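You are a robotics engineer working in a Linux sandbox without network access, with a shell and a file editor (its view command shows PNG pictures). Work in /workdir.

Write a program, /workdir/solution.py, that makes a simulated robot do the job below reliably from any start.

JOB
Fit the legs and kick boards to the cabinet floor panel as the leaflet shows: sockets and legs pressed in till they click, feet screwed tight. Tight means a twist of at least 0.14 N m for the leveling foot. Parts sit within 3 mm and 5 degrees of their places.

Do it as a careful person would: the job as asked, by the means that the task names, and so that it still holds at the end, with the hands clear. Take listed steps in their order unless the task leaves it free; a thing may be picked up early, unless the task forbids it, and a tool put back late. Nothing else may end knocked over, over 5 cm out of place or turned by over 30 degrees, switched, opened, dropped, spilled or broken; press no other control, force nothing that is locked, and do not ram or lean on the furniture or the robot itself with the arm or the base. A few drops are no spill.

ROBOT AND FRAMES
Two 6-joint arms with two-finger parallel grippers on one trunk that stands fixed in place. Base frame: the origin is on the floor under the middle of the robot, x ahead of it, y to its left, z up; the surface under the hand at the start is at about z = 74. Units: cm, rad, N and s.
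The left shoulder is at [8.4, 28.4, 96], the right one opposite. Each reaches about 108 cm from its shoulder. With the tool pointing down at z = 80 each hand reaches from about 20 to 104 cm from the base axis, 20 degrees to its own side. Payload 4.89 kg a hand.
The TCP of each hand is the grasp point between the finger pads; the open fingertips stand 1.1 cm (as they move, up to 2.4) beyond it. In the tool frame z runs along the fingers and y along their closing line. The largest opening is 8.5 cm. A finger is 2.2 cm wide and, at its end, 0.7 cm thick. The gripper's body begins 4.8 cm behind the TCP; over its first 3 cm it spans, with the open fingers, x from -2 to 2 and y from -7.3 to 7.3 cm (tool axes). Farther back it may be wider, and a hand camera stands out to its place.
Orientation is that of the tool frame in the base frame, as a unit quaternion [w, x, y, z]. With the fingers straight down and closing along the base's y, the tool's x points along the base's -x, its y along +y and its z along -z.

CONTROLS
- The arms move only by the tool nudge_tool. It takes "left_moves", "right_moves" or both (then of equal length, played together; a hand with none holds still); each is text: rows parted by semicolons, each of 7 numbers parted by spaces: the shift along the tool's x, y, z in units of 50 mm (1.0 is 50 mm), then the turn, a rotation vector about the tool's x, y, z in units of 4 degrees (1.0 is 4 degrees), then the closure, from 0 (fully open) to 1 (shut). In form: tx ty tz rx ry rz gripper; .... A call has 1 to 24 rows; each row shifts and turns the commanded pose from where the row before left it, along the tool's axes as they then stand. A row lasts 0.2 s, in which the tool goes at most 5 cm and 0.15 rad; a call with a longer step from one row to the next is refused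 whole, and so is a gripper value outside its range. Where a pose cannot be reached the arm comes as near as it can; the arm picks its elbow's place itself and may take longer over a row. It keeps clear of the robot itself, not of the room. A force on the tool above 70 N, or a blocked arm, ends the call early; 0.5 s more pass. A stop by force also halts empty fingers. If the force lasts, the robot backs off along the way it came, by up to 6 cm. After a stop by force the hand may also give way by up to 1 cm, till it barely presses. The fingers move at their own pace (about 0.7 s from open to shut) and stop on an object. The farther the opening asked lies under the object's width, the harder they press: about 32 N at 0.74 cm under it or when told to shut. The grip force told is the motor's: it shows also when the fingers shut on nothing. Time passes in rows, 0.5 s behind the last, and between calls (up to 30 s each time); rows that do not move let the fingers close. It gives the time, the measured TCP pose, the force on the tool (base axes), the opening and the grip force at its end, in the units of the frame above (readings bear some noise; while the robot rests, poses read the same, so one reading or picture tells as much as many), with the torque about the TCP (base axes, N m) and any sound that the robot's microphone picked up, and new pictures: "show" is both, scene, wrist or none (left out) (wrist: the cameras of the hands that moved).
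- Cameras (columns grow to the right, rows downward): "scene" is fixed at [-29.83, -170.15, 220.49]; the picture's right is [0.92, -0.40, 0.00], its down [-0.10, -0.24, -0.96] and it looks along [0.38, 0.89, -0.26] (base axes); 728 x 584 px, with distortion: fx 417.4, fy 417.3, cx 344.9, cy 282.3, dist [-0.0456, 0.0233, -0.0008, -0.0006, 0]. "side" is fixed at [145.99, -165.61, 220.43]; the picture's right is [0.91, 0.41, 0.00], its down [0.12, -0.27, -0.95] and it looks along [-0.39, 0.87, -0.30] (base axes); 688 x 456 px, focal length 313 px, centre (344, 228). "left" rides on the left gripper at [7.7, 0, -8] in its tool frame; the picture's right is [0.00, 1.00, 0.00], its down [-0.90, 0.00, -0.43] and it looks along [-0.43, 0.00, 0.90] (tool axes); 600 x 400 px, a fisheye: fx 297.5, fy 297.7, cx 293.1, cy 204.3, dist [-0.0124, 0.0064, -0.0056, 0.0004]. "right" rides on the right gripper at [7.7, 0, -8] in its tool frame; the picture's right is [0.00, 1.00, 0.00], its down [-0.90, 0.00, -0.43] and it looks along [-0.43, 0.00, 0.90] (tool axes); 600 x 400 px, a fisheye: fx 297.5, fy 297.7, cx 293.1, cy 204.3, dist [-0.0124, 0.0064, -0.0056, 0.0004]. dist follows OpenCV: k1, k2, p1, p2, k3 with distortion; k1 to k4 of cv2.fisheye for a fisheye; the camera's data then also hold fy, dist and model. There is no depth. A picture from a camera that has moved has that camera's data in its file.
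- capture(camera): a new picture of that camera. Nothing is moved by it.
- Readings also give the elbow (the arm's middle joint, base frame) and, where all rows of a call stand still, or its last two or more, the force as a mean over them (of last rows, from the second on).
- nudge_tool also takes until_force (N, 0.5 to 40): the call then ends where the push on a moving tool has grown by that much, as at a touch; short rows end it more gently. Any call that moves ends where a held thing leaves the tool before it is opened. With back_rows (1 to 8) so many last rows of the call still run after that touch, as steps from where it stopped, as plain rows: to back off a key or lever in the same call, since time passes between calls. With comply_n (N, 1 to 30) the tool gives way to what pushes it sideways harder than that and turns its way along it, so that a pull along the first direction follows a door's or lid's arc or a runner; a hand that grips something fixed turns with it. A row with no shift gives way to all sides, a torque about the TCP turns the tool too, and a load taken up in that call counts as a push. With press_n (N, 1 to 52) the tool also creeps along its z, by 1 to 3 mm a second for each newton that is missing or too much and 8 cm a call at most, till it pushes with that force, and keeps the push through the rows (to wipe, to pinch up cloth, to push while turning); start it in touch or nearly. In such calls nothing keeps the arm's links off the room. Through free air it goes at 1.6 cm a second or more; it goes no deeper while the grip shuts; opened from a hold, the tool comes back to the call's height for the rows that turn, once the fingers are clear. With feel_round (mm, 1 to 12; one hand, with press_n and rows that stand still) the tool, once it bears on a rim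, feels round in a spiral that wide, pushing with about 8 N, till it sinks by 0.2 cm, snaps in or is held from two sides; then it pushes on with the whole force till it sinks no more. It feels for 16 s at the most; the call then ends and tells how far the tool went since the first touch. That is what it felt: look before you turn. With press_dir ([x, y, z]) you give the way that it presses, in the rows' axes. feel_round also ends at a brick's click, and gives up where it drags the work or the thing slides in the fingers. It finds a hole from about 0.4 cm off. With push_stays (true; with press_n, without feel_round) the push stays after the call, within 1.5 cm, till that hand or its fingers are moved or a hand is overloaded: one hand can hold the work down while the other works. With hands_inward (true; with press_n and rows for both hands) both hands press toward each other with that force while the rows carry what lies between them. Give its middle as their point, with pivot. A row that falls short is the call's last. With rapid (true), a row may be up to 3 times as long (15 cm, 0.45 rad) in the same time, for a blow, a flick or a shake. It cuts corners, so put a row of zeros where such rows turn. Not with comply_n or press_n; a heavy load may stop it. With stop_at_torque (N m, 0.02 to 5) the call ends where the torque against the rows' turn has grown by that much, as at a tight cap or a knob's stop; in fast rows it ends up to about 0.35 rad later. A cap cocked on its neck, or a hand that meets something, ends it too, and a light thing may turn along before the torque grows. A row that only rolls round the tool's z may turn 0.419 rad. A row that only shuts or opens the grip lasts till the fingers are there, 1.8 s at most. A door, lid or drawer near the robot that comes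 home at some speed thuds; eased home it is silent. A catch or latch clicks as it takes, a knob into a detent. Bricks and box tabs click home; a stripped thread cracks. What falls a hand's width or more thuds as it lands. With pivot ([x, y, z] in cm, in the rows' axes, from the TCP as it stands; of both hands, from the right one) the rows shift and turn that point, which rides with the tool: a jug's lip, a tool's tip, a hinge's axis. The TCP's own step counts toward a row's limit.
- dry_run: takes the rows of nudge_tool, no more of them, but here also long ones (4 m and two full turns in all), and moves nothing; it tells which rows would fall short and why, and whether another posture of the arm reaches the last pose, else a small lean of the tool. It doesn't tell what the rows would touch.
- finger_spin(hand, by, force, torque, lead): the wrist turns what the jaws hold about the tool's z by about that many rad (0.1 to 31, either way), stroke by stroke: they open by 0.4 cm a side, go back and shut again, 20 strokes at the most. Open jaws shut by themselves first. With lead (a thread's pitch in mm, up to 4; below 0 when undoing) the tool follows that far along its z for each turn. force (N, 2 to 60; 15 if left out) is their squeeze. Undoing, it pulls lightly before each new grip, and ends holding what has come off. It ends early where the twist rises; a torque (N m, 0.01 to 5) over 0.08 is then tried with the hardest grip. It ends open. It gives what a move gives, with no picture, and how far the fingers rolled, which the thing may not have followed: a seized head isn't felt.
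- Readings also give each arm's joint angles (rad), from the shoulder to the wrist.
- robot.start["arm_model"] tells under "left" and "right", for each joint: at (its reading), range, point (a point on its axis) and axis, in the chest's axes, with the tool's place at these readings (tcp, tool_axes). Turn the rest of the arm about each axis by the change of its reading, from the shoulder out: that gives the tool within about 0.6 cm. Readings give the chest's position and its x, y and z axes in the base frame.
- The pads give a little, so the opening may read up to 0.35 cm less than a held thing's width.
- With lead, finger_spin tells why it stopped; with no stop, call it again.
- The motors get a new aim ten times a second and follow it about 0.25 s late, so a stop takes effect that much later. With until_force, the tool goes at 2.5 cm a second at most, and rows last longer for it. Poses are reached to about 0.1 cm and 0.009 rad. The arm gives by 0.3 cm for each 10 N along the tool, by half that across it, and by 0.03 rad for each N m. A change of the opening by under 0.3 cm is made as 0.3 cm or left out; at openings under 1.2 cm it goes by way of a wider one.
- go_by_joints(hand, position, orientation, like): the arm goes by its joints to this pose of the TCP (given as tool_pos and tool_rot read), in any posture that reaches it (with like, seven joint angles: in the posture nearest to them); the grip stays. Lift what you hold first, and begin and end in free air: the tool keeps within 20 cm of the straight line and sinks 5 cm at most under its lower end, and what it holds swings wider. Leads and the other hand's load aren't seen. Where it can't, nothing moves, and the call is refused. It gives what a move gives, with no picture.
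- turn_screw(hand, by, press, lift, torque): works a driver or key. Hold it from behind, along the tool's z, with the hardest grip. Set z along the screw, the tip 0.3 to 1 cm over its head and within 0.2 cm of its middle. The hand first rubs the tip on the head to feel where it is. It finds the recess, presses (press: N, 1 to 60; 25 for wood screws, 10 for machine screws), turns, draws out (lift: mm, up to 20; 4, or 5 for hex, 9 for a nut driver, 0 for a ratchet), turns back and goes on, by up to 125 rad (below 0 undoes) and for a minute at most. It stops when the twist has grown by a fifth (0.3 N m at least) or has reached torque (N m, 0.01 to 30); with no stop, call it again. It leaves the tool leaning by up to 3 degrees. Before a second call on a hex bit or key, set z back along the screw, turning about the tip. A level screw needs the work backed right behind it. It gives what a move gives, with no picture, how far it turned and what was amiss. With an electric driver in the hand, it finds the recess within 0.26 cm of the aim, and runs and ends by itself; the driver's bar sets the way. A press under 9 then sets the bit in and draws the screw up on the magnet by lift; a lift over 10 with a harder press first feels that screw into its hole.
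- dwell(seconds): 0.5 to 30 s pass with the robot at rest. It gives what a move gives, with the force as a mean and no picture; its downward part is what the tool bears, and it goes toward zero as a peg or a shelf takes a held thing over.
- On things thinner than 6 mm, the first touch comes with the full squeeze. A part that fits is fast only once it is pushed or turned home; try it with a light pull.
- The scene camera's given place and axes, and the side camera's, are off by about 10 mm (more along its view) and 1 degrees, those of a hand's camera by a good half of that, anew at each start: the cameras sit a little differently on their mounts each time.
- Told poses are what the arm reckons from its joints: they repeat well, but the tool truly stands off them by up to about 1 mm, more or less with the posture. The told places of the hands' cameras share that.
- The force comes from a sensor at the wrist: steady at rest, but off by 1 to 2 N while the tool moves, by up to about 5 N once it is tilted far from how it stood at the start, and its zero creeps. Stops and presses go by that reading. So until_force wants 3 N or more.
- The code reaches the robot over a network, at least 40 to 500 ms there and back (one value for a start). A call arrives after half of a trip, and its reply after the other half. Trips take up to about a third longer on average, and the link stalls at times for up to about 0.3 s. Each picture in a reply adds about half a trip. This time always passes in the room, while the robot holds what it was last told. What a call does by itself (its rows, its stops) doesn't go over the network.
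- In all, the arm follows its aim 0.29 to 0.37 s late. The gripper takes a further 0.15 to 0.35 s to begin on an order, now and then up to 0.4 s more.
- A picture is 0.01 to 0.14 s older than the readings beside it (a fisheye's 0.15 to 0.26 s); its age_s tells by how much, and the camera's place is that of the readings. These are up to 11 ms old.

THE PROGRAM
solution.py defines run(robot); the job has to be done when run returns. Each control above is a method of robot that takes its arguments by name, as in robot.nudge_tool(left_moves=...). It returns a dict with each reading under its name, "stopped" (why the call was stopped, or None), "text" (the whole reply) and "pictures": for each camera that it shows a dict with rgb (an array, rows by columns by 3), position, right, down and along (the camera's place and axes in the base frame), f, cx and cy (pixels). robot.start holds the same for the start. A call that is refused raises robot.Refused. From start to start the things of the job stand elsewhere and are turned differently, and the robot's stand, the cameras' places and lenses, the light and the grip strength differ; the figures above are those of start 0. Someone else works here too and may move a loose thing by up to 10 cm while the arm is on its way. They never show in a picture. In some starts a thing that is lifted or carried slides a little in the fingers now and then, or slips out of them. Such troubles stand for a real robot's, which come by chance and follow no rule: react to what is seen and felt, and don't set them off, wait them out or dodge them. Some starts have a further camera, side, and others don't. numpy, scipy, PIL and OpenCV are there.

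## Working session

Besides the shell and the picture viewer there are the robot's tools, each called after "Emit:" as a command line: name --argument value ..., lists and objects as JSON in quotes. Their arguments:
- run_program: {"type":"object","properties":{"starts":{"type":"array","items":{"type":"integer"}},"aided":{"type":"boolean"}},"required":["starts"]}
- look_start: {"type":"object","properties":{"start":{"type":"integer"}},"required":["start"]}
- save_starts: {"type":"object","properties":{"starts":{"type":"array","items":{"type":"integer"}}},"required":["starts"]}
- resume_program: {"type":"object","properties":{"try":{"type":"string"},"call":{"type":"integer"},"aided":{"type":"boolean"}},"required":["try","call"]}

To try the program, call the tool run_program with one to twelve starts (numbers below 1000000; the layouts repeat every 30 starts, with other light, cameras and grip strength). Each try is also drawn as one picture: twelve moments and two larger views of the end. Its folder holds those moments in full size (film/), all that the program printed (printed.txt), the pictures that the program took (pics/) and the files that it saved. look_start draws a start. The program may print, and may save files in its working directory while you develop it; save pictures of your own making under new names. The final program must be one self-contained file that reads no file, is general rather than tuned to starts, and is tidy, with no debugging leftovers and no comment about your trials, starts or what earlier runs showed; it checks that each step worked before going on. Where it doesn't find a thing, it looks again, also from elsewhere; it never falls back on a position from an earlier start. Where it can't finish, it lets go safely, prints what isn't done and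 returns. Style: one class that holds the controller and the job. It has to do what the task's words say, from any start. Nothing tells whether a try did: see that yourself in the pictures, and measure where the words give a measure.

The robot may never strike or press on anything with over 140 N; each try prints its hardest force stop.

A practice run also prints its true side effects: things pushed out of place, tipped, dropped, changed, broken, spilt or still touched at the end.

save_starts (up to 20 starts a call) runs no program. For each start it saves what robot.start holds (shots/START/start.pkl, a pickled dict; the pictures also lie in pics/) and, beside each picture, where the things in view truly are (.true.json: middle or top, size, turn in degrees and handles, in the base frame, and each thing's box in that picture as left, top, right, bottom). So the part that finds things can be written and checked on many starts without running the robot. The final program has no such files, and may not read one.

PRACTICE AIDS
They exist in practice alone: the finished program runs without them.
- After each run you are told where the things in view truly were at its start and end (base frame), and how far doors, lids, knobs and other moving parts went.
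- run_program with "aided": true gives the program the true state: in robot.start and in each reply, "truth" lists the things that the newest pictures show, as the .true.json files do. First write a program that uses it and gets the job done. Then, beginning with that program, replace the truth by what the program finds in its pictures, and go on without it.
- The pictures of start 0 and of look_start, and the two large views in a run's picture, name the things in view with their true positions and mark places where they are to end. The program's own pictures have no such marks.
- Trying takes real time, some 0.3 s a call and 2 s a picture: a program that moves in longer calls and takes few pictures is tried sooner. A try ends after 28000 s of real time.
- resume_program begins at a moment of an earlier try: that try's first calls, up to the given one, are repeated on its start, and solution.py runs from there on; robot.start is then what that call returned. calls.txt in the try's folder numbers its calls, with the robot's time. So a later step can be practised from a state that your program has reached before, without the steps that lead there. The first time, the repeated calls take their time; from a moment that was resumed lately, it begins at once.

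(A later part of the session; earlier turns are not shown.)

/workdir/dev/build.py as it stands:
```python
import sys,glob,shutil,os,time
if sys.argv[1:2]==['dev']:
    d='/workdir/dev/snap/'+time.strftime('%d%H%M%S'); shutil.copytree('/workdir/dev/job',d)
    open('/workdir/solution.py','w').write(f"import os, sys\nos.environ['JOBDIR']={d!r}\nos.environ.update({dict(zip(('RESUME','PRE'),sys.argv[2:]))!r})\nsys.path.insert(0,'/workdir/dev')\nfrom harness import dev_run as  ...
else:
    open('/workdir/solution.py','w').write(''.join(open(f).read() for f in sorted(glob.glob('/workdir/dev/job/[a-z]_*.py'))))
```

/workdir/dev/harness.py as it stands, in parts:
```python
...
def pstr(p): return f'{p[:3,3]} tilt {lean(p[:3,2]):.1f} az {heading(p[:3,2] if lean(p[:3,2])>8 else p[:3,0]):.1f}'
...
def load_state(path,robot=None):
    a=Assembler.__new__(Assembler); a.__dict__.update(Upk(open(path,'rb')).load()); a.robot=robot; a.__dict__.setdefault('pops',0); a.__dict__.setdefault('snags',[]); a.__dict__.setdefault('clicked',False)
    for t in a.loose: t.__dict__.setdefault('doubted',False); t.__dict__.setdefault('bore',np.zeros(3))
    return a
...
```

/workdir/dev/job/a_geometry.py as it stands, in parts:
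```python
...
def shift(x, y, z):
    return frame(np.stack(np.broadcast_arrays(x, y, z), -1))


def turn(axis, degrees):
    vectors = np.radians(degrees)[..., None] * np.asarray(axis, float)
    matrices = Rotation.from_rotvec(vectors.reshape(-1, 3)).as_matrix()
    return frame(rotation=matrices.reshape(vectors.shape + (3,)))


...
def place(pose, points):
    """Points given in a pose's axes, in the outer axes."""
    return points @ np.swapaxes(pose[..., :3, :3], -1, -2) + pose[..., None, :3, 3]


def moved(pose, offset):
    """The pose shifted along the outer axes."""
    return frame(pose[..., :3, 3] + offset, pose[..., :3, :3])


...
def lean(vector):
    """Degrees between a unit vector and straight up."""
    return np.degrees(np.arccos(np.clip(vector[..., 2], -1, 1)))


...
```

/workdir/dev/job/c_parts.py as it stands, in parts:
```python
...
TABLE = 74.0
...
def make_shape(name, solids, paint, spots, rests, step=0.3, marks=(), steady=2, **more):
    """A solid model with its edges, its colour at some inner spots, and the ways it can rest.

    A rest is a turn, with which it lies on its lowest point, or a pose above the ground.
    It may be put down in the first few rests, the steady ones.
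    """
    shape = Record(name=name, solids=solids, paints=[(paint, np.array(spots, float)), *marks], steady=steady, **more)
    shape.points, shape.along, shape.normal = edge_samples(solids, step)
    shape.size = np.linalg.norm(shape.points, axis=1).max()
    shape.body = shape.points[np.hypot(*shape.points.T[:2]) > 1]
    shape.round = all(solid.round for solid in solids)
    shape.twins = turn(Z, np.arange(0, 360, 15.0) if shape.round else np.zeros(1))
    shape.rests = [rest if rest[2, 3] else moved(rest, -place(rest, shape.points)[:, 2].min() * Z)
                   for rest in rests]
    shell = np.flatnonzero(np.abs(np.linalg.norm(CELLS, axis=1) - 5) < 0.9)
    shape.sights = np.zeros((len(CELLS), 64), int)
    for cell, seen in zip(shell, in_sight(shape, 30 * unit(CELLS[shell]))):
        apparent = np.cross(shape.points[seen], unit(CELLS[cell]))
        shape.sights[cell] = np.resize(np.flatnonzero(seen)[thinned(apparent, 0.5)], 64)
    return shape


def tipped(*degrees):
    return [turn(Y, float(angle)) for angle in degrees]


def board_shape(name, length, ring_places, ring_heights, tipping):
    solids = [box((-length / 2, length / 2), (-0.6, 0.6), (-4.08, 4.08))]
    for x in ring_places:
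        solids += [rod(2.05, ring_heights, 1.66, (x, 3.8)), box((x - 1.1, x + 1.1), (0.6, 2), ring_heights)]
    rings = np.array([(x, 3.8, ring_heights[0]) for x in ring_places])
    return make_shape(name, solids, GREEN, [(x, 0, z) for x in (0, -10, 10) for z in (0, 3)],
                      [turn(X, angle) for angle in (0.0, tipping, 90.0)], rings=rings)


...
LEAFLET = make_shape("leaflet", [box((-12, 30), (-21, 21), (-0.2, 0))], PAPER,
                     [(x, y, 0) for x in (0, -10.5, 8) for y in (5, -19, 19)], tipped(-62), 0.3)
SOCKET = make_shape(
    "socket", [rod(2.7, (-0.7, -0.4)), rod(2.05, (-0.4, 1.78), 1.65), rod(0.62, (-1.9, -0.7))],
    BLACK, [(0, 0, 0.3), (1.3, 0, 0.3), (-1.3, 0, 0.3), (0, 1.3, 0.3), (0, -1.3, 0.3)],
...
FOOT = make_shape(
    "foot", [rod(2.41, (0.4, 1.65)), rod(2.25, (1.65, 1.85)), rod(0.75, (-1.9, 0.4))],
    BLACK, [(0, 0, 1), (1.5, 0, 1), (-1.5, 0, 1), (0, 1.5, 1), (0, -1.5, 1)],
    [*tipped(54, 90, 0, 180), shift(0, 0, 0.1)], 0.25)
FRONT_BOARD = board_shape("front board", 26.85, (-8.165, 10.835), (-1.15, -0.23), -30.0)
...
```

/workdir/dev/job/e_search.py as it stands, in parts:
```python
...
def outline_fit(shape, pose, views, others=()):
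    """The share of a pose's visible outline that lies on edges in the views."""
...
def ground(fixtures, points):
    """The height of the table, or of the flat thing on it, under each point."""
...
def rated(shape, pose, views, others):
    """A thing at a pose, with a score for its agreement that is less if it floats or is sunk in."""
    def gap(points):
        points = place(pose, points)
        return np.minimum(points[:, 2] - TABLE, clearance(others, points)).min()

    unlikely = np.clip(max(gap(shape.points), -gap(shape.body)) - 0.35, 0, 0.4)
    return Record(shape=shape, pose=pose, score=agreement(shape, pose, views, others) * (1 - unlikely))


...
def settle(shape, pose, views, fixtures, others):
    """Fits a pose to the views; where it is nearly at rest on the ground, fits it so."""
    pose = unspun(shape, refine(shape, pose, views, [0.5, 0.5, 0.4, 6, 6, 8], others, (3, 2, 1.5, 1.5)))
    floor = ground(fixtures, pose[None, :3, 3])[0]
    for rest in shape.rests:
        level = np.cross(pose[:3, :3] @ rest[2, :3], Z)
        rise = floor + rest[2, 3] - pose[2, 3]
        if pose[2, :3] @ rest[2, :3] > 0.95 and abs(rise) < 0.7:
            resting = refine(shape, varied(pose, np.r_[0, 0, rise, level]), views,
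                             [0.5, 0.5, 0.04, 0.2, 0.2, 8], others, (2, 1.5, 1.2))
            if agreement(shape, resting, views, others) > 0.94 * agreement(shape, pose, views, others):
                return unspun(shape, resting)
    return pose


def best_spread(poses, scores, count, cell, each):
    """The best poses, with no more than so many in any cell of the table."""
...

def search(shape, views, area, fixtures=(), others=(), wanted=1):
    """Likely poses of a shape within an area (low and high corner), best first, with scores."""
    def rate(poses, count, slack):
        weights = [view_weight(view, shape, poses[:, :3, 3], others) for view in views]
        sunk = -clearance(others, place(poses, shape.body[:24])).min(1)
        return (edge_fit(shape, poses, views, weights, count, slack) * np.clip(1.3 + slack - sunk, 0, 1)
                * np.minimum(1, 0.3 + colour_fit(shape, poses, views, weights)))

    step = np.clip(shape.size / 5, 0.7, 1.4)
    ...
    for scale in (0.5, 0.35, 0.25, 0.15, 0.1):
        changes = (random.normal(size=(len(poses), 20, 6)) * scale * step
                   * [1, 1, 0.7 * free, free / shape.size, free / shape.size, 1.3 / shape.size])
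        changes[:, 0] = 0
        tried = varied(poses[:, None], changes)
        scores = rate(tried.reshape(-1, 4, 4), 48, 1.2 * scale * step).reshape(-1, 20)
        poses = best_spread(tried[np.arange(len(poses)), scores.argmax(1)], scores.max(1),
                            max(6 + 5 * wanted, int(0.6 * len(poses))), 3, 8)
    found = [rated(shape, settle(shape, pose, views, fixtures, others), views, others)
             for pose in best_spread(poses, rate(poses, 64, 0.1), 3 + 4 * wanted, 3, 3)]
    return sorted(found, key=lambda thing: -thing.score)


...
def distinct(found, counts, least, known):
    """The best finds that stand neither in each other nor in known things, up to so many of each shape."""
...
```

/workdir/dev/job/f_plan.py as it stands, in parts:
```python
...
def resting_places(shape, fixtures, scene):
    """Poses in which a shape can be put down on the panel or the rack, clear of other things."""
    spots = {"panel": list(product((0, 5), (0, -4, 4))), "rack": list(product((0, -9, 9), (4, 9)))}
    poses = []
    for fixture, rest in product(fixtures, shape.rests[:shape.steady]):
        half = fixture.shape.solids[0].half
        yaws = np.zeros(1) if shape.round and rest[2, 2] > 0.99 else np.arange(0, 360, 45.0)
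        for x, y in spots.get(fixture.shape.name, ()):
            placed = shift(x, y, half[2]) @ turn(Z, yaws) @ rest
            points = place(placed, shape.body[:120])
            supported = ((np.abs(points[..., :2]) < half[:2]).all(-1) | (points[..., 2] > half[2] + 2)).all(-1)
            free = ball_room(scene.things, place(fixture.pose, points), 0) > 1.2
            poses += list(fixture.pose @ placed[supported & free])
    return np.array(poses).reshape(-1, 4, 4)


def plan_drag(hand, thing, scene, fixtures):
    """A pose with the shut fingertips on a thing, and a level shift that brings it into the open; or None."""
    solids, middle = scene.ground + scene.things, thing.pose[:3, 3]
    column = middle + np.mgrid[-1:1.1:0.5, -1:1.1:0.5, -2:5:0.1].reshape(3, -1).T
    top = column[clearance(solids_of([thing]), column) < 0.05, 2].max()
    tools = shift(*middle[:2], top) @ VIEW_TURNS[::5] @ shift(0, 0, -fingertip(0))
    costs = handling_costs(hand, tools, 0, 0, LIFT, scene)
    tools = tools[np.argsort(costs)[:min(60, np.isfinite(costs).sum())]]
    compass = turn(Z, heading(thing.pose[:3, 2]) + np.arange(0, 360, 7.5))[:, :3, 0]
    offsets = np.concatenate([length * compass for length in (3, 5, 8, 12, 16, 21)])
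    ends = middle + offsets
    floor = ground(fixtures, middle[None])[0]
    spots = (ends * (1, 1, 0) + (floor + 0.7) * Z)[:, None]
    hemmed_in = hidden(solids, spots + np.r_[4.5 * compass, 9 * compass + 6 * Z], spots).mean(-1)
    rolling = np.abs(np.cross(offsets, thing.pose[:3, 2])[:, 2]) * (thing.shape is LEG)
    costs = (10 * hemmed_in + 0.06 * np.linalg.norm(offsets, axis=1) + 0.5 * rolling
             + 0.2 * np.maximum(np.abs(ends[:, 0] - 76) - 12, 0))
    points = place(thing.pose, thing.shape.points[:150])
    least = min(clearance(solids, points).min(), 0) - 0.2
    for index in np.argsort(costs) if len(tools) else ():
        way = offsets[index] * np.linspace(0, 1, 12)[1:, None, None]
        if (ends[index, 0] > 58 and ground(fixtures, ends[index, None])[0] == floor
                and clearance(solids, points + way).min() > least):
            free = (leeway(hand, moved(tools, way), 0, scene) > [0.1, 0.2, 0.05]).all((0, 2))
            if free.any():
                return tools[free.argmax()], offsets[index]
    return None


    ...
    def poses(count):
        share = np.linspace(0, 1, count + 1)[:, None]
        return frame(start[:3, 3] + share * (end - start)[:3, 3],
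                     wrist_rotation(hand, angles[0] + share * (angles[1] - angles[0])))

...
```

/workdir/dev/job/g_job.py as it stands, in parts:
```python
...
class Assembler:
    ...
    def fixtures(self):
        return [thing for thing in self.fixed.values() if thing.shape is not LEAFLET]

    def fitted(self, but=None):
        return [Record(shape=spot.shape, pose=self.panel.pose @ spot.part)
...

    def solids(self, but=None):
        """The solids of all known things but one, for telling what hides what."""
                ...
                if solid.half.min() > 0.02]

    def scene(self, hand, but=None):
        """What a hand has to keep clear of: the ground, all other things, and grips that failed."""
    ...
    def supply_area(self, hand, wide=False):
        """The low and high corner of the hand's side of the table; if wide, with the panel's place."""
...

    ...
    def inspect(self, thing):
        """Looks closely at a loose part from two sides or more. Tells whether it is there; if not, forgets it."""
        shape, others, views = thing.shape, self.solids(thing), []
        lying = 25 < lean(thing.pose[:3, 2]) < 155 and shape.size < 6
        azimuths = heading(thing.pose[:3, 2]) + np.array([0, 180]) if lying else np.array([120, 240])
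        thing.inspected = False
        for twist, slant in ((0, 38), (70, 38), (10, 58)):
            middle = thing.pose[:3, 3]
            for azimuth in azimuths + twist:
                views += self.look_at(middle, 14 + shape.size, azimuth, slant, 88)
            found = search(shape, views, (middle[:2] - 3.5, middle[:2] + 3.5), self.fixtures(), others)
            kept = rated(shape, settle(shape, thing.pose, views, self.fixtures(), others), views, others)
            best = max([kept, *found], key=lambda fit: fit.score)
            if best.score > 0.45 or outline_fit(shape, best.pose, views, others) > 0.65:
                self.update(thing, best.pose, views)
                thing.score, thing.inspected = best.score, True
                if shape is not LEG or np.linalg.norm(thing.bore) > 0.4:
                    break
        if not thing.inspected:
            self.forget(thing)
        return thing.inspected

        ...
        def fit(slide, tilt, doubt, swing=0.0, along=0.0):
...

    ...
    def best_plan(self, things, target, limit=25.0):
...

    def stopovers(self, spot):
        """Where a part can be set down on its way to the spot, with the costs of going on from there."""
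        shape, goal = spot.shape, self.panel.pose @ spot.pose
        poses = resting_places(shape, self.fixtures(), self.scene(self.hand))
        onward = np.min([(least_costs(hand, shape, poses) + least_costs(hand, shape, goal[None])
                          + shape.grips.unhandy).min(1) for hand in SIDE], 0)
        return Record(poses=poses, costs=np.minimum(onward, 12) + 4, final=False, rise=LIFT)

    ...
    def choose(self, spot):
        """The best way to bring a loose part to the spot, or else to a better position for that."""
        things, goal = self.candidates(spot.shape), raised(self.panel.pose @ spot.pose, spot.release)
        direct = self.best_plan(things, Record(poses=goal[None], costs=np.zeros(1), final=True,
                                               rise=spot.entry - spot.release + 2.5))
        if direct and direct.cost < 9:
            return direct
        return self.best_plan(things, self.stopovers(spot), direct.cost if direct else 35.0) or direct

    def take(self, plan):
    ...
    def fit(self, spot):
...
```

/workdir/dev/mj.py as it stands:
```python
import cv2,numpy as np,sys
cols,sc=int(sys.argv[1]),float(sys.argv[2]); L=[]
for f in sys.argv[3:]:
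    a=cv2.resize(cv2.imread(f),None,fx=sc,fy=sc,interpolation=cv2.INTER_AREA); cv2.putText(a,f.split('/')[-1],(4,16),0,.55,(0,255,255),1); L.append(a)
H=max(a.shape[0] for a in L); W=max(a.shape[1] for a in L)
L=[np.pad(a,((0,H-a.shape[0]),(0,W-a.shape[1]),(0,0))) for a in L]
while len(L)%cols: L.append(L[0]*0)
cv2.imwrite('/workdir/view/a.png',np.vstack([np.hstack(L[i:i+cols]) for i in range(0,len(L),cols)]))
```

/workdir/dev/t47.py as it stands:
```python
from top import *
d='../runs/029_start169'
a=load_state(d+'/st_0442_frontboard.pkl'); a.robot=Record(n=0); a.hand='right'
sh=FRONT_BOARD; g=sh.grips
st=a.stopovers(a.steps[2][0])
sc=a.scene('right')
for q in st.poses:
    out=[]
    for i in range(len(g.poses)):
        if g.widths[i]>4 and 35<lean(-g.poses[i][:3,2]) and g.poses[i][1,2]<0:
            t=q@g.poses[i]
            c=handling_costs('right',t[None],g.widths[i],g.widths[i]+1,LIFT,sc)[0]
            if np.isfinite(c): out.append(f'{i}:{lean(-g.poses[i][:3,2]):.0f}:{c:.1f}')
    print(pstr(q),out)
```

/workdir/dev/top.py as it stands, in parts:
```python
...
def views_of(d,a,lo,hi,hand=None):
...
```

```bash
cd /workdir && cp -r dev/job dev/keep/v029 && python3 - <<'E'
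import re
def sub(f,a,b):
    p='/workdir/dev/job/'+f; s=open(p).read(); assert s.count(a)==1,(f,a,s.count(a)); open(p,'w').write(s.replace(a,b))
sub('c_parts.py','''                      [turn(X, angle) for angle in (0.0, tipping, 90.0)], rings=rings)''','''                      [turn(X, angle) for angle in (0.0, tipping, 45.0, 90.0)], rings=rings)''')
sub('c_parts.py','''for y in (5, -19, 19)], tipped(-62), 0.3)
''','''for y in (5, -19, 19)], tipped(-62), 0.3)
LEAFLET.solids.append(box((-12, 30), (-21, 21), (-7, -0.2)))  # its stand
''')
sub('c_parts.py','''    shape.body = shape.points[np.hypot(*shape.points.T[:2]) > 1]
''','''    shape.body = shape.points[np.hypot(*shape.points.T[:2]) > 1]
    shape.upturned = shift(0, 0, shape.body[:, 2].min() + shape.body[:, 2].max()) @ DOWN
''')
sub('e_search.py','''    unlikely = np.clip(max(gap(shape.points), -gap(shape.body)) - 0.35, 0, 0.4)
''','''    below_the_table = TABLE - place(pose, shape.points)[:, 2].min()
    unlikely = np.clip(max(gap(shape.points), -gap(shape.body), below_the_table) - 0.35, 0, 0.4)
''')
sub('e_search.py','''    found = [rated(shape, settle(shape, pose, views, fixtures, others), views, others)
             for pose in best_spread(poses, rate(poses, 64, 0.1), 3 + 4 * wanted, 3, 3)]
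''','''    poses = best_spread(poses, rate(poses, 64, 0.1), 3 + 4 * wanted, 3, 3)
    found = [rated(shape, settle(shape, pose, views, fixtures, others), views, others)
             for pose in [*poses, *poses[:3 * free] @ shape.upturned]]
''')
sub('f_plan.py','''        yaws = np.zeros(1) if shape.round and rest[2, 2] > 0.99 else np.arange(0, 360, 45.0)
''','''        yaws = np.arange(0.0, 360, 360 if shape.round and rest[2, 2] > 0.99 else 15 if shape.size > 6 else 45)
''')
sub('f_plan.py','''        if (ends[index, 0] > 58 and ground(fixtures, ends[index, None])[0] == floor
''','''        if (ends[index, 0] > min(middle[0], 55 + thing.shape.size) and ground(fixtures, ends[index, None])[0] == floor
''')
sub('g_job.py','''    def stopovers(self, spot):''','''    def stopovers(self, spot, but=None):''')
sub('g_job.py','''        poses = resting_places(shape, self.fixtures(), self.scene(self.hand))
        onward''','''        poses = resting_places(shape, self.fixtures(), self.scene(self.hand, but))
        onward''')
sub('g_job.py','''        return self.best_plan(things, self.stopovers(spot), direct.cost if direct else 35.0) or direct
''','''        return (self.best_plan(things, self.stopovers(spot), direct.cost if direct else 35.0) or direct
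                or self.best_plan(things[:1], self.stopovers(spot, things[0]), 35.0))
''')
E
cd dev && cat > t48.py <<'E'
from top import *
def test(d,st,lo,hi,shape,spare=0,drop=lambda t:False):
    a=load_state(f'../runs/{d}/{st}.pkl'); a.robot=Record(n=0)
    V=views_of('../runs/'+d,a,lo,hi); t0=time.process_time()
    f=search(shape,V,a.supply_area(a.hand,True),a.fixtures(),a.solids(),1+spare)
    print(d,lo,hi,len(V),a.hand,shape.name,f'{time.process_time()-t0:.0f}s')
    for t in f[:4]: print('    ',pstr(t.pose),round(t.score,2))
test('029_start180','st_0519_frontboard',519,535,FRONT_BOARD)
test('029_start180','st_0567_frontboard',567,583,FRONT_BOARD)
test('029_start180','st_0613_frontboard',613,629,FRONT_BOARD)
test('029_start169','st_0401_frontboard',401,418,FRONT_BOARD)
test('029_start169','st_0442_frontboard',442,458,FRONT_BOARD)
test('029_start172','st_0325_foot',342,358,FOOT,2)
test('029_start172','st_0325_foot',373,388,FOOT,2)
test('029_start172','st_0506_foot',506,522,FOOT)
E
python3 t48.py; python3 t47.py | cut -c1-150; python3 t46.py | grep plan
```

```text
029_start180 519 535 9 right front board 15s
     [ 76.48 -41.29  80.44] tilt 39.4 az 88.8 0.54
     [ 75.55 -52.45  79.31] tilt 0.1 az -1.2 0.45
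     [ 76.47 -41.3   80.46] tilt 140.8 az -91.2 0.44
     [ 76.43 -40.65  79.99] tilt 36.9 az 88.8 0.43
029_start180 567 583 9 right front board 16s
     [ 77.57 -52.55  79.27] tilt 0.1 az 178.8 0.42
     [ 77.57 -52.55  79.27] tilt 0.1 az 178.8 0.42
     [ 76.45 -41.37  80.57] tilt 31.1 az 87.5 0.39
     [ 76.45 -41.48  80.16] tilt 35.9 az 85.5 0.38
029_start180 613 629 9 right front board 14s
     [ 76.36 -41.49  80.48] tilt 36.2 az 88.8 0.5
     [ 76.38 -41.46  80.37] tilt 37.4 az 89.4 0.5
     [ 76.35 -41.3   80.41] tilt 31.7 az 88.7 0.43
     [ 76.36 -41.53  80.55] tilt 143.4 az -91.2 0.43
029_start169 401 418 8 right front board 7s
     [ 65.43 -27.66  76.18] tilt 94.9 az -135.8 0.66
     [ 65.43 -27.67  76.16] tilt 94.8 az -135.9 0.65
     [ 65.42 -27.66  76.16] tilt 85.0 az 44.2 0.43
     [ 65.43 -27.67  76.16] tilt 85.2 az 44.1 0.43
029_start169 442 458 9 right front board 7s
     [ 61.65 -23.96  75.92] tilt 95.2 az -135.9 0.35
     [ 61.58 -24.07  75.79] tilt 93.8 az -136.0 0.33
     [ 77.12 -51.99  79.31] tilt 4.6 az 2.3 0.31
     [ 75.87 -51.81  80.38] tilt 5.9 az 2.0 0.29
029_start172 342 358 9 left foot 18s
     [76.92 31.22 78.61] tilt 174.2 az 115.2 0.57
     [77.33 22.79 78.58] tilt 177.2 az 114.2 0.56
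     [77.31 22.81 78.58] tilt 178.8 az 87.2 0.56
     [77.34 22.78 78.56] tilt 176.9 az 124.0 0.55
029_start172 373 388 8 left foot 18s
     [77.33 22.87 78.52] tilt 178.8 az -138.2 0.56
     [77.32 22.87 78.53] tilt 179.5 az -155.9 0.55
     [76.88 31.31 78.52] tilt 179.2 az 172.7 0.54
     [76.92 31.36 78.33] tilt 180.0 az -148.4 0.52
029_start172 506 522 8 left foot 11s
     [80.53 18.47 78.3 ] tilt 0.0 az 33.3 0.64
     [80.54 18.47 78.3 ] tilt 0.0 az 20.7 0.64
     [80.55 18.48 78.3 ] tilt 0.0 az 28.0 0.63
     [80.94 18.32 78.09] tilt 22.6 az 164.2 0.48
[78.88 -8.79 79.92] tilt 0.1 az 0.0 []
[78.88 -8.79 79.92] tilt 0.1 az -180.0 []
[ 78.88 -12.79  79.92] tilt 0.1 az 0.0 []
[78.88 -4.79 79.92] tilt 0.1 az -180.0 []
[78.88 -8.79 79.76] tilt 30.0 az 90.2 []
[78.88 -8.79 79.76] tilt 30.0 az -90.2 []
[ 76.77 -36.63  79.27] tilt 0.1 az 2.5 ['38:40:3.3']
[ 76.77 -36.63  79.27] tilt 0.1 az 17.5 ['38:40:1.6', '39:50:2.4', '40:60:6.8', '50:40:1.6', '51:50:2.4', '62:40:1.6', '74:40:1.6']
[ 76.77 -36.63  79.27] tilt 0.1 az 32.5 ['38:40:1.6', '39:50:2.4', '40:60:3.9', '50:40:1.6', '51:50:2.4', '52:60:3.9']
[ 76.77 -36.63  79.27] tilt 0.1 az -177.5 []
[ 76.77 -36.63  79.27] tilt 0.1 az -162.5 ['38:40:2.7']
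[ 76.77 -36.63  79.27] tilt 0.1 az -27.5 ['38:40:2.4', '50:40:2.4']
[ 76.77 -36.63  79.27] tilt 0.1 az -12.5 ['62:40:3.0', '74:40:4.0']
[ 76.56 -31.64  79.28] tilt 0.1 az 2.5 []
[ 76.56 -31.64  79.28] tilt 0.1 az 167.5 ['38:40:2.2', '62:40:1.6', '63:50:2.5', '64:60:4.1', '74:40:1.6', '75:50:2.5']
[ 76.56 -31.64  79.28] tilt 0.1 az -177.5 ['38:40:2.7', '62:40:2.6']
[ 76.56 -31.64  79.28] tilt 0.1 az -162.5 ['38:40:1.6', '39:50:2.5', '50:40:2.0', '62:40:2.6']
[ 76.77 -36.63  79.11] tilt 29.9 az 92.6 []
[ 76.77 -36.63  79.11] tilt 29.9 az 107.6 []
[ 76.77 -36.63  79.11] tilt 30.1 az -87.7 []
[ 76.77 -36.63  79.11] tilt 30.1 az -72.7 []
[ 76.56 -31.64  79.12] tilt 30.1 az -87.7 []
plan True
plan True
```

```bash
cd /workdir && cat > dev/ed.py <<'E'
def sub(f,a,b):
    p='/workdir/dev/job/'+f; s=open(p).read(); assert s.count(a)==1,(f,a,s.count(a)); open(p,'w').write(s.replace(a,b))
E
cd dev && python3 - <<'E'
from ed import sub
sub('e_search.py','''    found = [rated(shape, settle(shape, pose, views, fixtures, others), views, others)
             for pose in [*poses, *poses[:3 * free] @ shape.upturned]]
''','''    if free:
        poses = [*poses, *best_spread(poses, rate(poses, 64, 0.1), 1 + 2 * wanted, 3, 1) @ shape.upturned]
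    found = [rated(shape, settle(shape, pose, views, fixtures, others), views, others) for pose in poses]
''')
sub('g_job.py','''            best = max([kept, *found], key=lambda fit: fit.score)
            if best.score > 0.45 or outline_fit(shape, best.pose, views, others) > 0.65:
''','''            best = next(iter(distinct([kept, *found], {shape.name: 1}, 0, known)), None)
            if best and (best.score > 0.45 or outline_fit(shape, best.pose, views, others) > 0.65):
''')
sub('g_job.py','''        lying = 25 < lean(thing.pose[:3, 2]) < 155 and shape.size < 6
''','''        known = [other for other in self.loose if other.shape is not shape]
        lying = 25 < lean(thing.pose[:3, 2]) < 155 and shape.size < 6
''')
E
cat > t48.py <<'E'
from top import *
def test(d,st,lo,hi,shape,spare=0,drop=lambda t:False):
    a=load_state(f'../runs/{d}/{st}.pkl'); a.robot=Record(n=0)
    V=views_of('../runs/'+d,a,lo,hi); t0=time.process_time()
    f=search(shape,V,a.supply_area(a.hand,True),a.fixtures(),a.solids(),1+spare)
    print(d,lo,hi,len(V),a.hand,shape.name,f'{time.process_time()-t0:.0f}s')
    for t in distinct(f,{shape.name:4},.2,a.loose+a.fitted()): print('    ',pstr(t.pose),round(t.score,2))
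test('029_start180','st_0567_frontboard',567,583,FRONT_BOARD)
test('029_start172','st_0325_foot',325,342,FOOT)
test('029_start172','st_0325_foot',342,358,FOOT,2)
test('029_start172','st_0325_foot',373,388,FOOT,2)
test('029_start172','st_0325_foot',403,419,FOOT,2)
test('029_start172','st_0506_foot',506,522,FOOT)
a=load_state('../runs/029_start172/st_0325_foot.pkl')
for lo,hi,mid in ((359,372,(83.34,8.49)),(389,402,(83.4,8.4)),(420,434,(83.4,8.4)),(523,538,(83.4,8.6))):
    V=views_of('../runs/029_start172',a,lo,hi); mid=np.array(mid)
    for n in (2,4,6): print(lo,n,[(pstr(t.pose),round(t.score,2)) for t in search(FOOT,V[:n],(mid-3.5,mid+3.5),a.fixtures(),a.solids())[:2]])
E
python3 t48.py
```

```text
029_start180 567 583 9 right front board 14s
     [ 76.45 -41.37  80.57] tilt 31.1 az 87.5 0.39
     [ 77.57 -51.89  79.38] tilt 8.4 az -88.8 0.28
     [ 77.6  -52.42  79.12] tilt 176.8 az 66.6 0.25
     [ 76.43 -41.51  80.18] tilt 145.1 az -95.1 0.24
029_start172 325 342 8 left foot 12s
     [83.15  8.45 77.2 ] tilt 172.8 az -38.3 0.36
029_start172 342 358 9 left foot 16s
     [83.03  8.13 76.8 ] tilt 168.2 az 1.6 0.31
029_start172 373 388 8 left foot 16s
     [83.2   8.18 76.8 ] tilt 175.1 az 5.8 0.32
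029_start172 403 419 8 right foot 15s
     [83.33  8.3  76.47] tilt 171.6 az 35.2 0.37
029_start172 506 522 8 left foot 10s
     [80.53 18.47 78.3 ] tilt 0.0 az 33.3 0.64
359 2 [('[83.49  7.56 76.3 ] tilt 82.4 az 105.3', np.float64(0.26)), ('[83.82  9.24 75.66] tilt 61.3 az -112.6', np.float64(0.26))]
359 4 [('[83.36  9.06 75.7 ] tilt 52.7 az -108.2', np.float64(0.24)), ('[83.55  9.07 75.73] tilt 54.0 az -110.0', np.float64(0.24))]
359 6 [('[83.56  8.4  75.59] tilt 38.6 az -163.9', np.float64(0.23)), ('[83.16  8.48 77.36] tilt 174.3 az -82.0', np.float64(0.23))]
389 2 [('[83.15  8.56 77.25] tilt 170.2 az -50.8', np.float64(0.31)), ('[83.36  9.09 75.74] tilt 54.0 az -108.4', np.float64(0.31))]
389 4 [('[83.18  8.18 76.7 ] tilt 169.1 az 20.0', np.float64(0.28)), ('[83.35  9.08 75.73] tilt 54.0 az -108.3', np.float64(0.26))]
389 6 [('[82.91  8.33 77.07] tilt 163.3 az -10.5', np.float64(0.26)), ('[83.37  9.09 75.74] tilt 54.0 az -108.8', np.float64(0.24))]
420 2 [('[83.33  7.99 75.73] tilt 54.0 az 117.2', np.float64(0.27)), ('[82.92  8.68 77.36] tilt 166.9 az -34.7', np.float64(0.26))]
420 4 [('[83.35  9.09 75.71] tilt 54.0 az -110.2', np.float64(0.21)), ('[83.02  9.02 75.74] tilt 54.0 az -68.4', np.float64(0.2))]
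420 6 [('[83.15  8.52 77.52] tilt 159.8 az -54.5', np.float64(0.22)), ('[83.11  9.02 75.73] tilt 54.0 az -75.6', np.float64(0.21))]
523 2 [('[83.89  9.17 76.23] tilt 85.7 az -118.4', np.float64(0.33)), ('[82.92  7.29 76.44] tilt 85.6 az 60.4', np.float64(0.27))]
523 4 [('[83.48  8.6  77.27] tilt 171.9 az -127.1', np.float64(0.26)), ('[83.4   9.12 75.74] tilt 54.0 az -88.1', np.float64(0.24))]
523 6 [('[83.56  9.2  76.19] tilt 85.1 az -109.5', np.float64(0.22)), ('[83.38  9.12 75.73] tilt 54.0 az -87.6', np.float64(0.22))]
```

```bash
cd /workdir/dev && python3 - <<'E'
from ed import sub
sub('c_parts.py','''    It may be put down in the first few rests, the steady ones.
    """
''','''    It may be put down in the first few rests, the steady ones. In its leanings it needs a prop.
    """
    def grounded(rest):
        return rest if rest[2, 3] else moved(rest, -place(rest, shape.points)[:, 2].min() * Z)

''')
sub('c_parts.py','''    shape.rests = [rest if rest[2, 3] else moved(rest, -place(rest, shape.points)[:, 2].min() * Z)
                   for rest in rests]
''','''    shape.rests = [grounded(rest) for rest in rests]
    shape.leanings = [grounded(turn(Y, tilt) @ turn(Z, roll)) for tilt in np.arange(15.0, 180, 19)
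                      for roll in np.arange(0.0, 360, 360 if shape.round else 90)]
''')
sub('e_search.py','''def search(shape, views, area, fixtures=(), others=(), wanted=1):''','''def search(shape, views, area, fixtures=(), others=(), wanted=1, leaning=False):''')
sub('e_search.py','''    for rest in shape.rests:
        upright =''','''    for rest in shape.rests + shape.leanings * leaning:
        upright =''')
sub('g_job.py','''(middle[:2] - 3.5, middle[:2] + 3.5), self.fixtures(), others)''','''(middle[:2] - 3.5, middle[:2] + 3.5), self.fixtures(), others, 1, twist > 0)''')
E
cat > t49.py <<'E'
from top import *
a=load_state('../runs/029_start172/st_0325_foot.pkl')
for lo,hi,mid in ((359,372,(83.34,8.49)),(389,402,(83.4,8.4)),(420,434,(83.4,8.4)),(523,538,(83.4,8.6))):
    V=views_of('../runs/029_start172',a,lo,hi); mid=np.array(mid)
    for n in (4,6): t0=time.process_time(); print(lo,n,[(pstr(t.pose),round(float(t.score),2),round(float(outline_fit(FOOT,t.pose,V[:n],a.solids())),2)) for t in search(FOOT,V[:n],(mid-3.5,mid+3.5),a.fixtures(),a.solids(),1,True)[:2]],round(time.process_time()-t0))
a=load_state('../runs/029_start172/st_0739_foot.pkl')
V=views_of('../runs/029_start172',a,878,891); mid=np.array([72.3,-25.5]); a.spots[-1].part=None
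for n in (4,6): print(n,[(pstr(t.pose),round(float(t.score),2)) for t in search(FOOT,V[:n],(mid-3.5,mid+3.5),a.fixtures(),a.solids(),1,True)[:2]])
a=load_state('../runs/029_start169/st_0442_frontboard.pkl')
V=views_of('../runs/029_start169',a,459,472); mid=np.array([61.65,-24])
for n in (4,6): t0=time.process_time(); print(n,[(pstr(t.pose),round(float(t.score),2)) for t in search(FRONT_BOARD,V[:n],(mid-3.5,mid+3.5),a.fixtures(),a.solids(),1,True)[:2]],round(time.process_time()-t0))
E
python3 t49.py
```

```text
359 4 [('[83.27  8.66 76.65] tilt 150.1 az -89.5', 0.42, 0.42), ('[83.3   8.65 76.65] tilt 150.1 az -92.0', 0.41, 0.41)] 6
359 6 [('[83.28  8.66 76.62] tilt 150.0 az -88.3', 0.45, 0.45), ('[83.27  8.65 76.65] tilt 150.5 az -89.5', 0.44, 0.44)] 9
389 4 [('[83.29  8.66 76.63] tilt 150.2 az -90.6', 0.44, 0.44), ('[83.28  8.66 76.66] tilt 151.0 az -89.2', 0.43, 0.43)] 6
389 6 [('[83.28  8.67 76.65] tilt 151.0 az -90.5', 0.43, 0.43), ('[83.28  8.66 76.62] tilt 150.5 az -90.4', 0.43, 0.43)] 8
420 4 [('[83.28  8.66 76.6 ] tilt 149.6 az -89.3', 0.44, 0.44), ('[83.29  8.66 76.61] tilt 149.7 az -90.4', 0.44, 0.44)] 7
420 6 [('[83.3   8.66 76.63] tilt 150.9 az -93.0', 0.45, 0.45), ('[83.28  8.66 76.6 ] tilt 149.8 az -91.3', 0.45, 0.45)] 9
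523 4 [('[83.25  8.73 76.73] tilt 153.2 az -87.7', 0.44, 0.44), ('[83.26  8.72 76.71] tilt 152.5 az -89.2', 0.44, 0.44)] 6
523 6 [('[83.29  8.72 76.68] tilt 151.7 az -92.7', 0.45, 0.45), ('[83.26  8.73 76.68] tilt 151.4 az -90.1', 0.45, 0.45)] 7
4 [('[ 72.2  -24.9   76.54] tilt 155.6 az -90.3', 0.51), ('[ 72.21 -24.89  76.51] tilt 155.3 az -89.2', 0.51)]
6 [('[ 72.19 -24.9   76.53] tilt 155.3 az -88.9', 0.51), ('[ 72.18 -24.89  76.52] tilt 155.1 az -88.1', 0.5)]
4 [('[ 61.72 -24.04  76.04] tilt 94.5 az -136.3', 0.4), ('[ 61.71 -23.95  75.83] tilt 96.3 az -135.7', 0.36)] 9
6 [('[ 61.71 -23.94  75.85] tilt 96.9 az -135.6', 0.37), ('[ 61.84 -24.08  75.98] tilt 92.9 az -136.2', 0.34)] 12
```

```bash
cd /workdir/dev && python3 - <<'E'
from ed import sub
sub('g_job.py','''        for twist, slant in ((0, 38), (70, 38), (10, 58)):''','''        for twist, slant, least in ((0, 38, 0.45), (70, 38, 0.42), (10, 58, 0.36)):''')
sub('g_job.py','''(best.score > 0.45 or outline_fit''','''(best.score > least or outline_fit''')
E
cd /workdir
echo "{'socket':.15,'leg':.15,'front board':.8,'side board':.8,'connector':.5,'foot':.2}" > dev/DROPS; python3 dev/build.py dev
```

```text
(no output)
```

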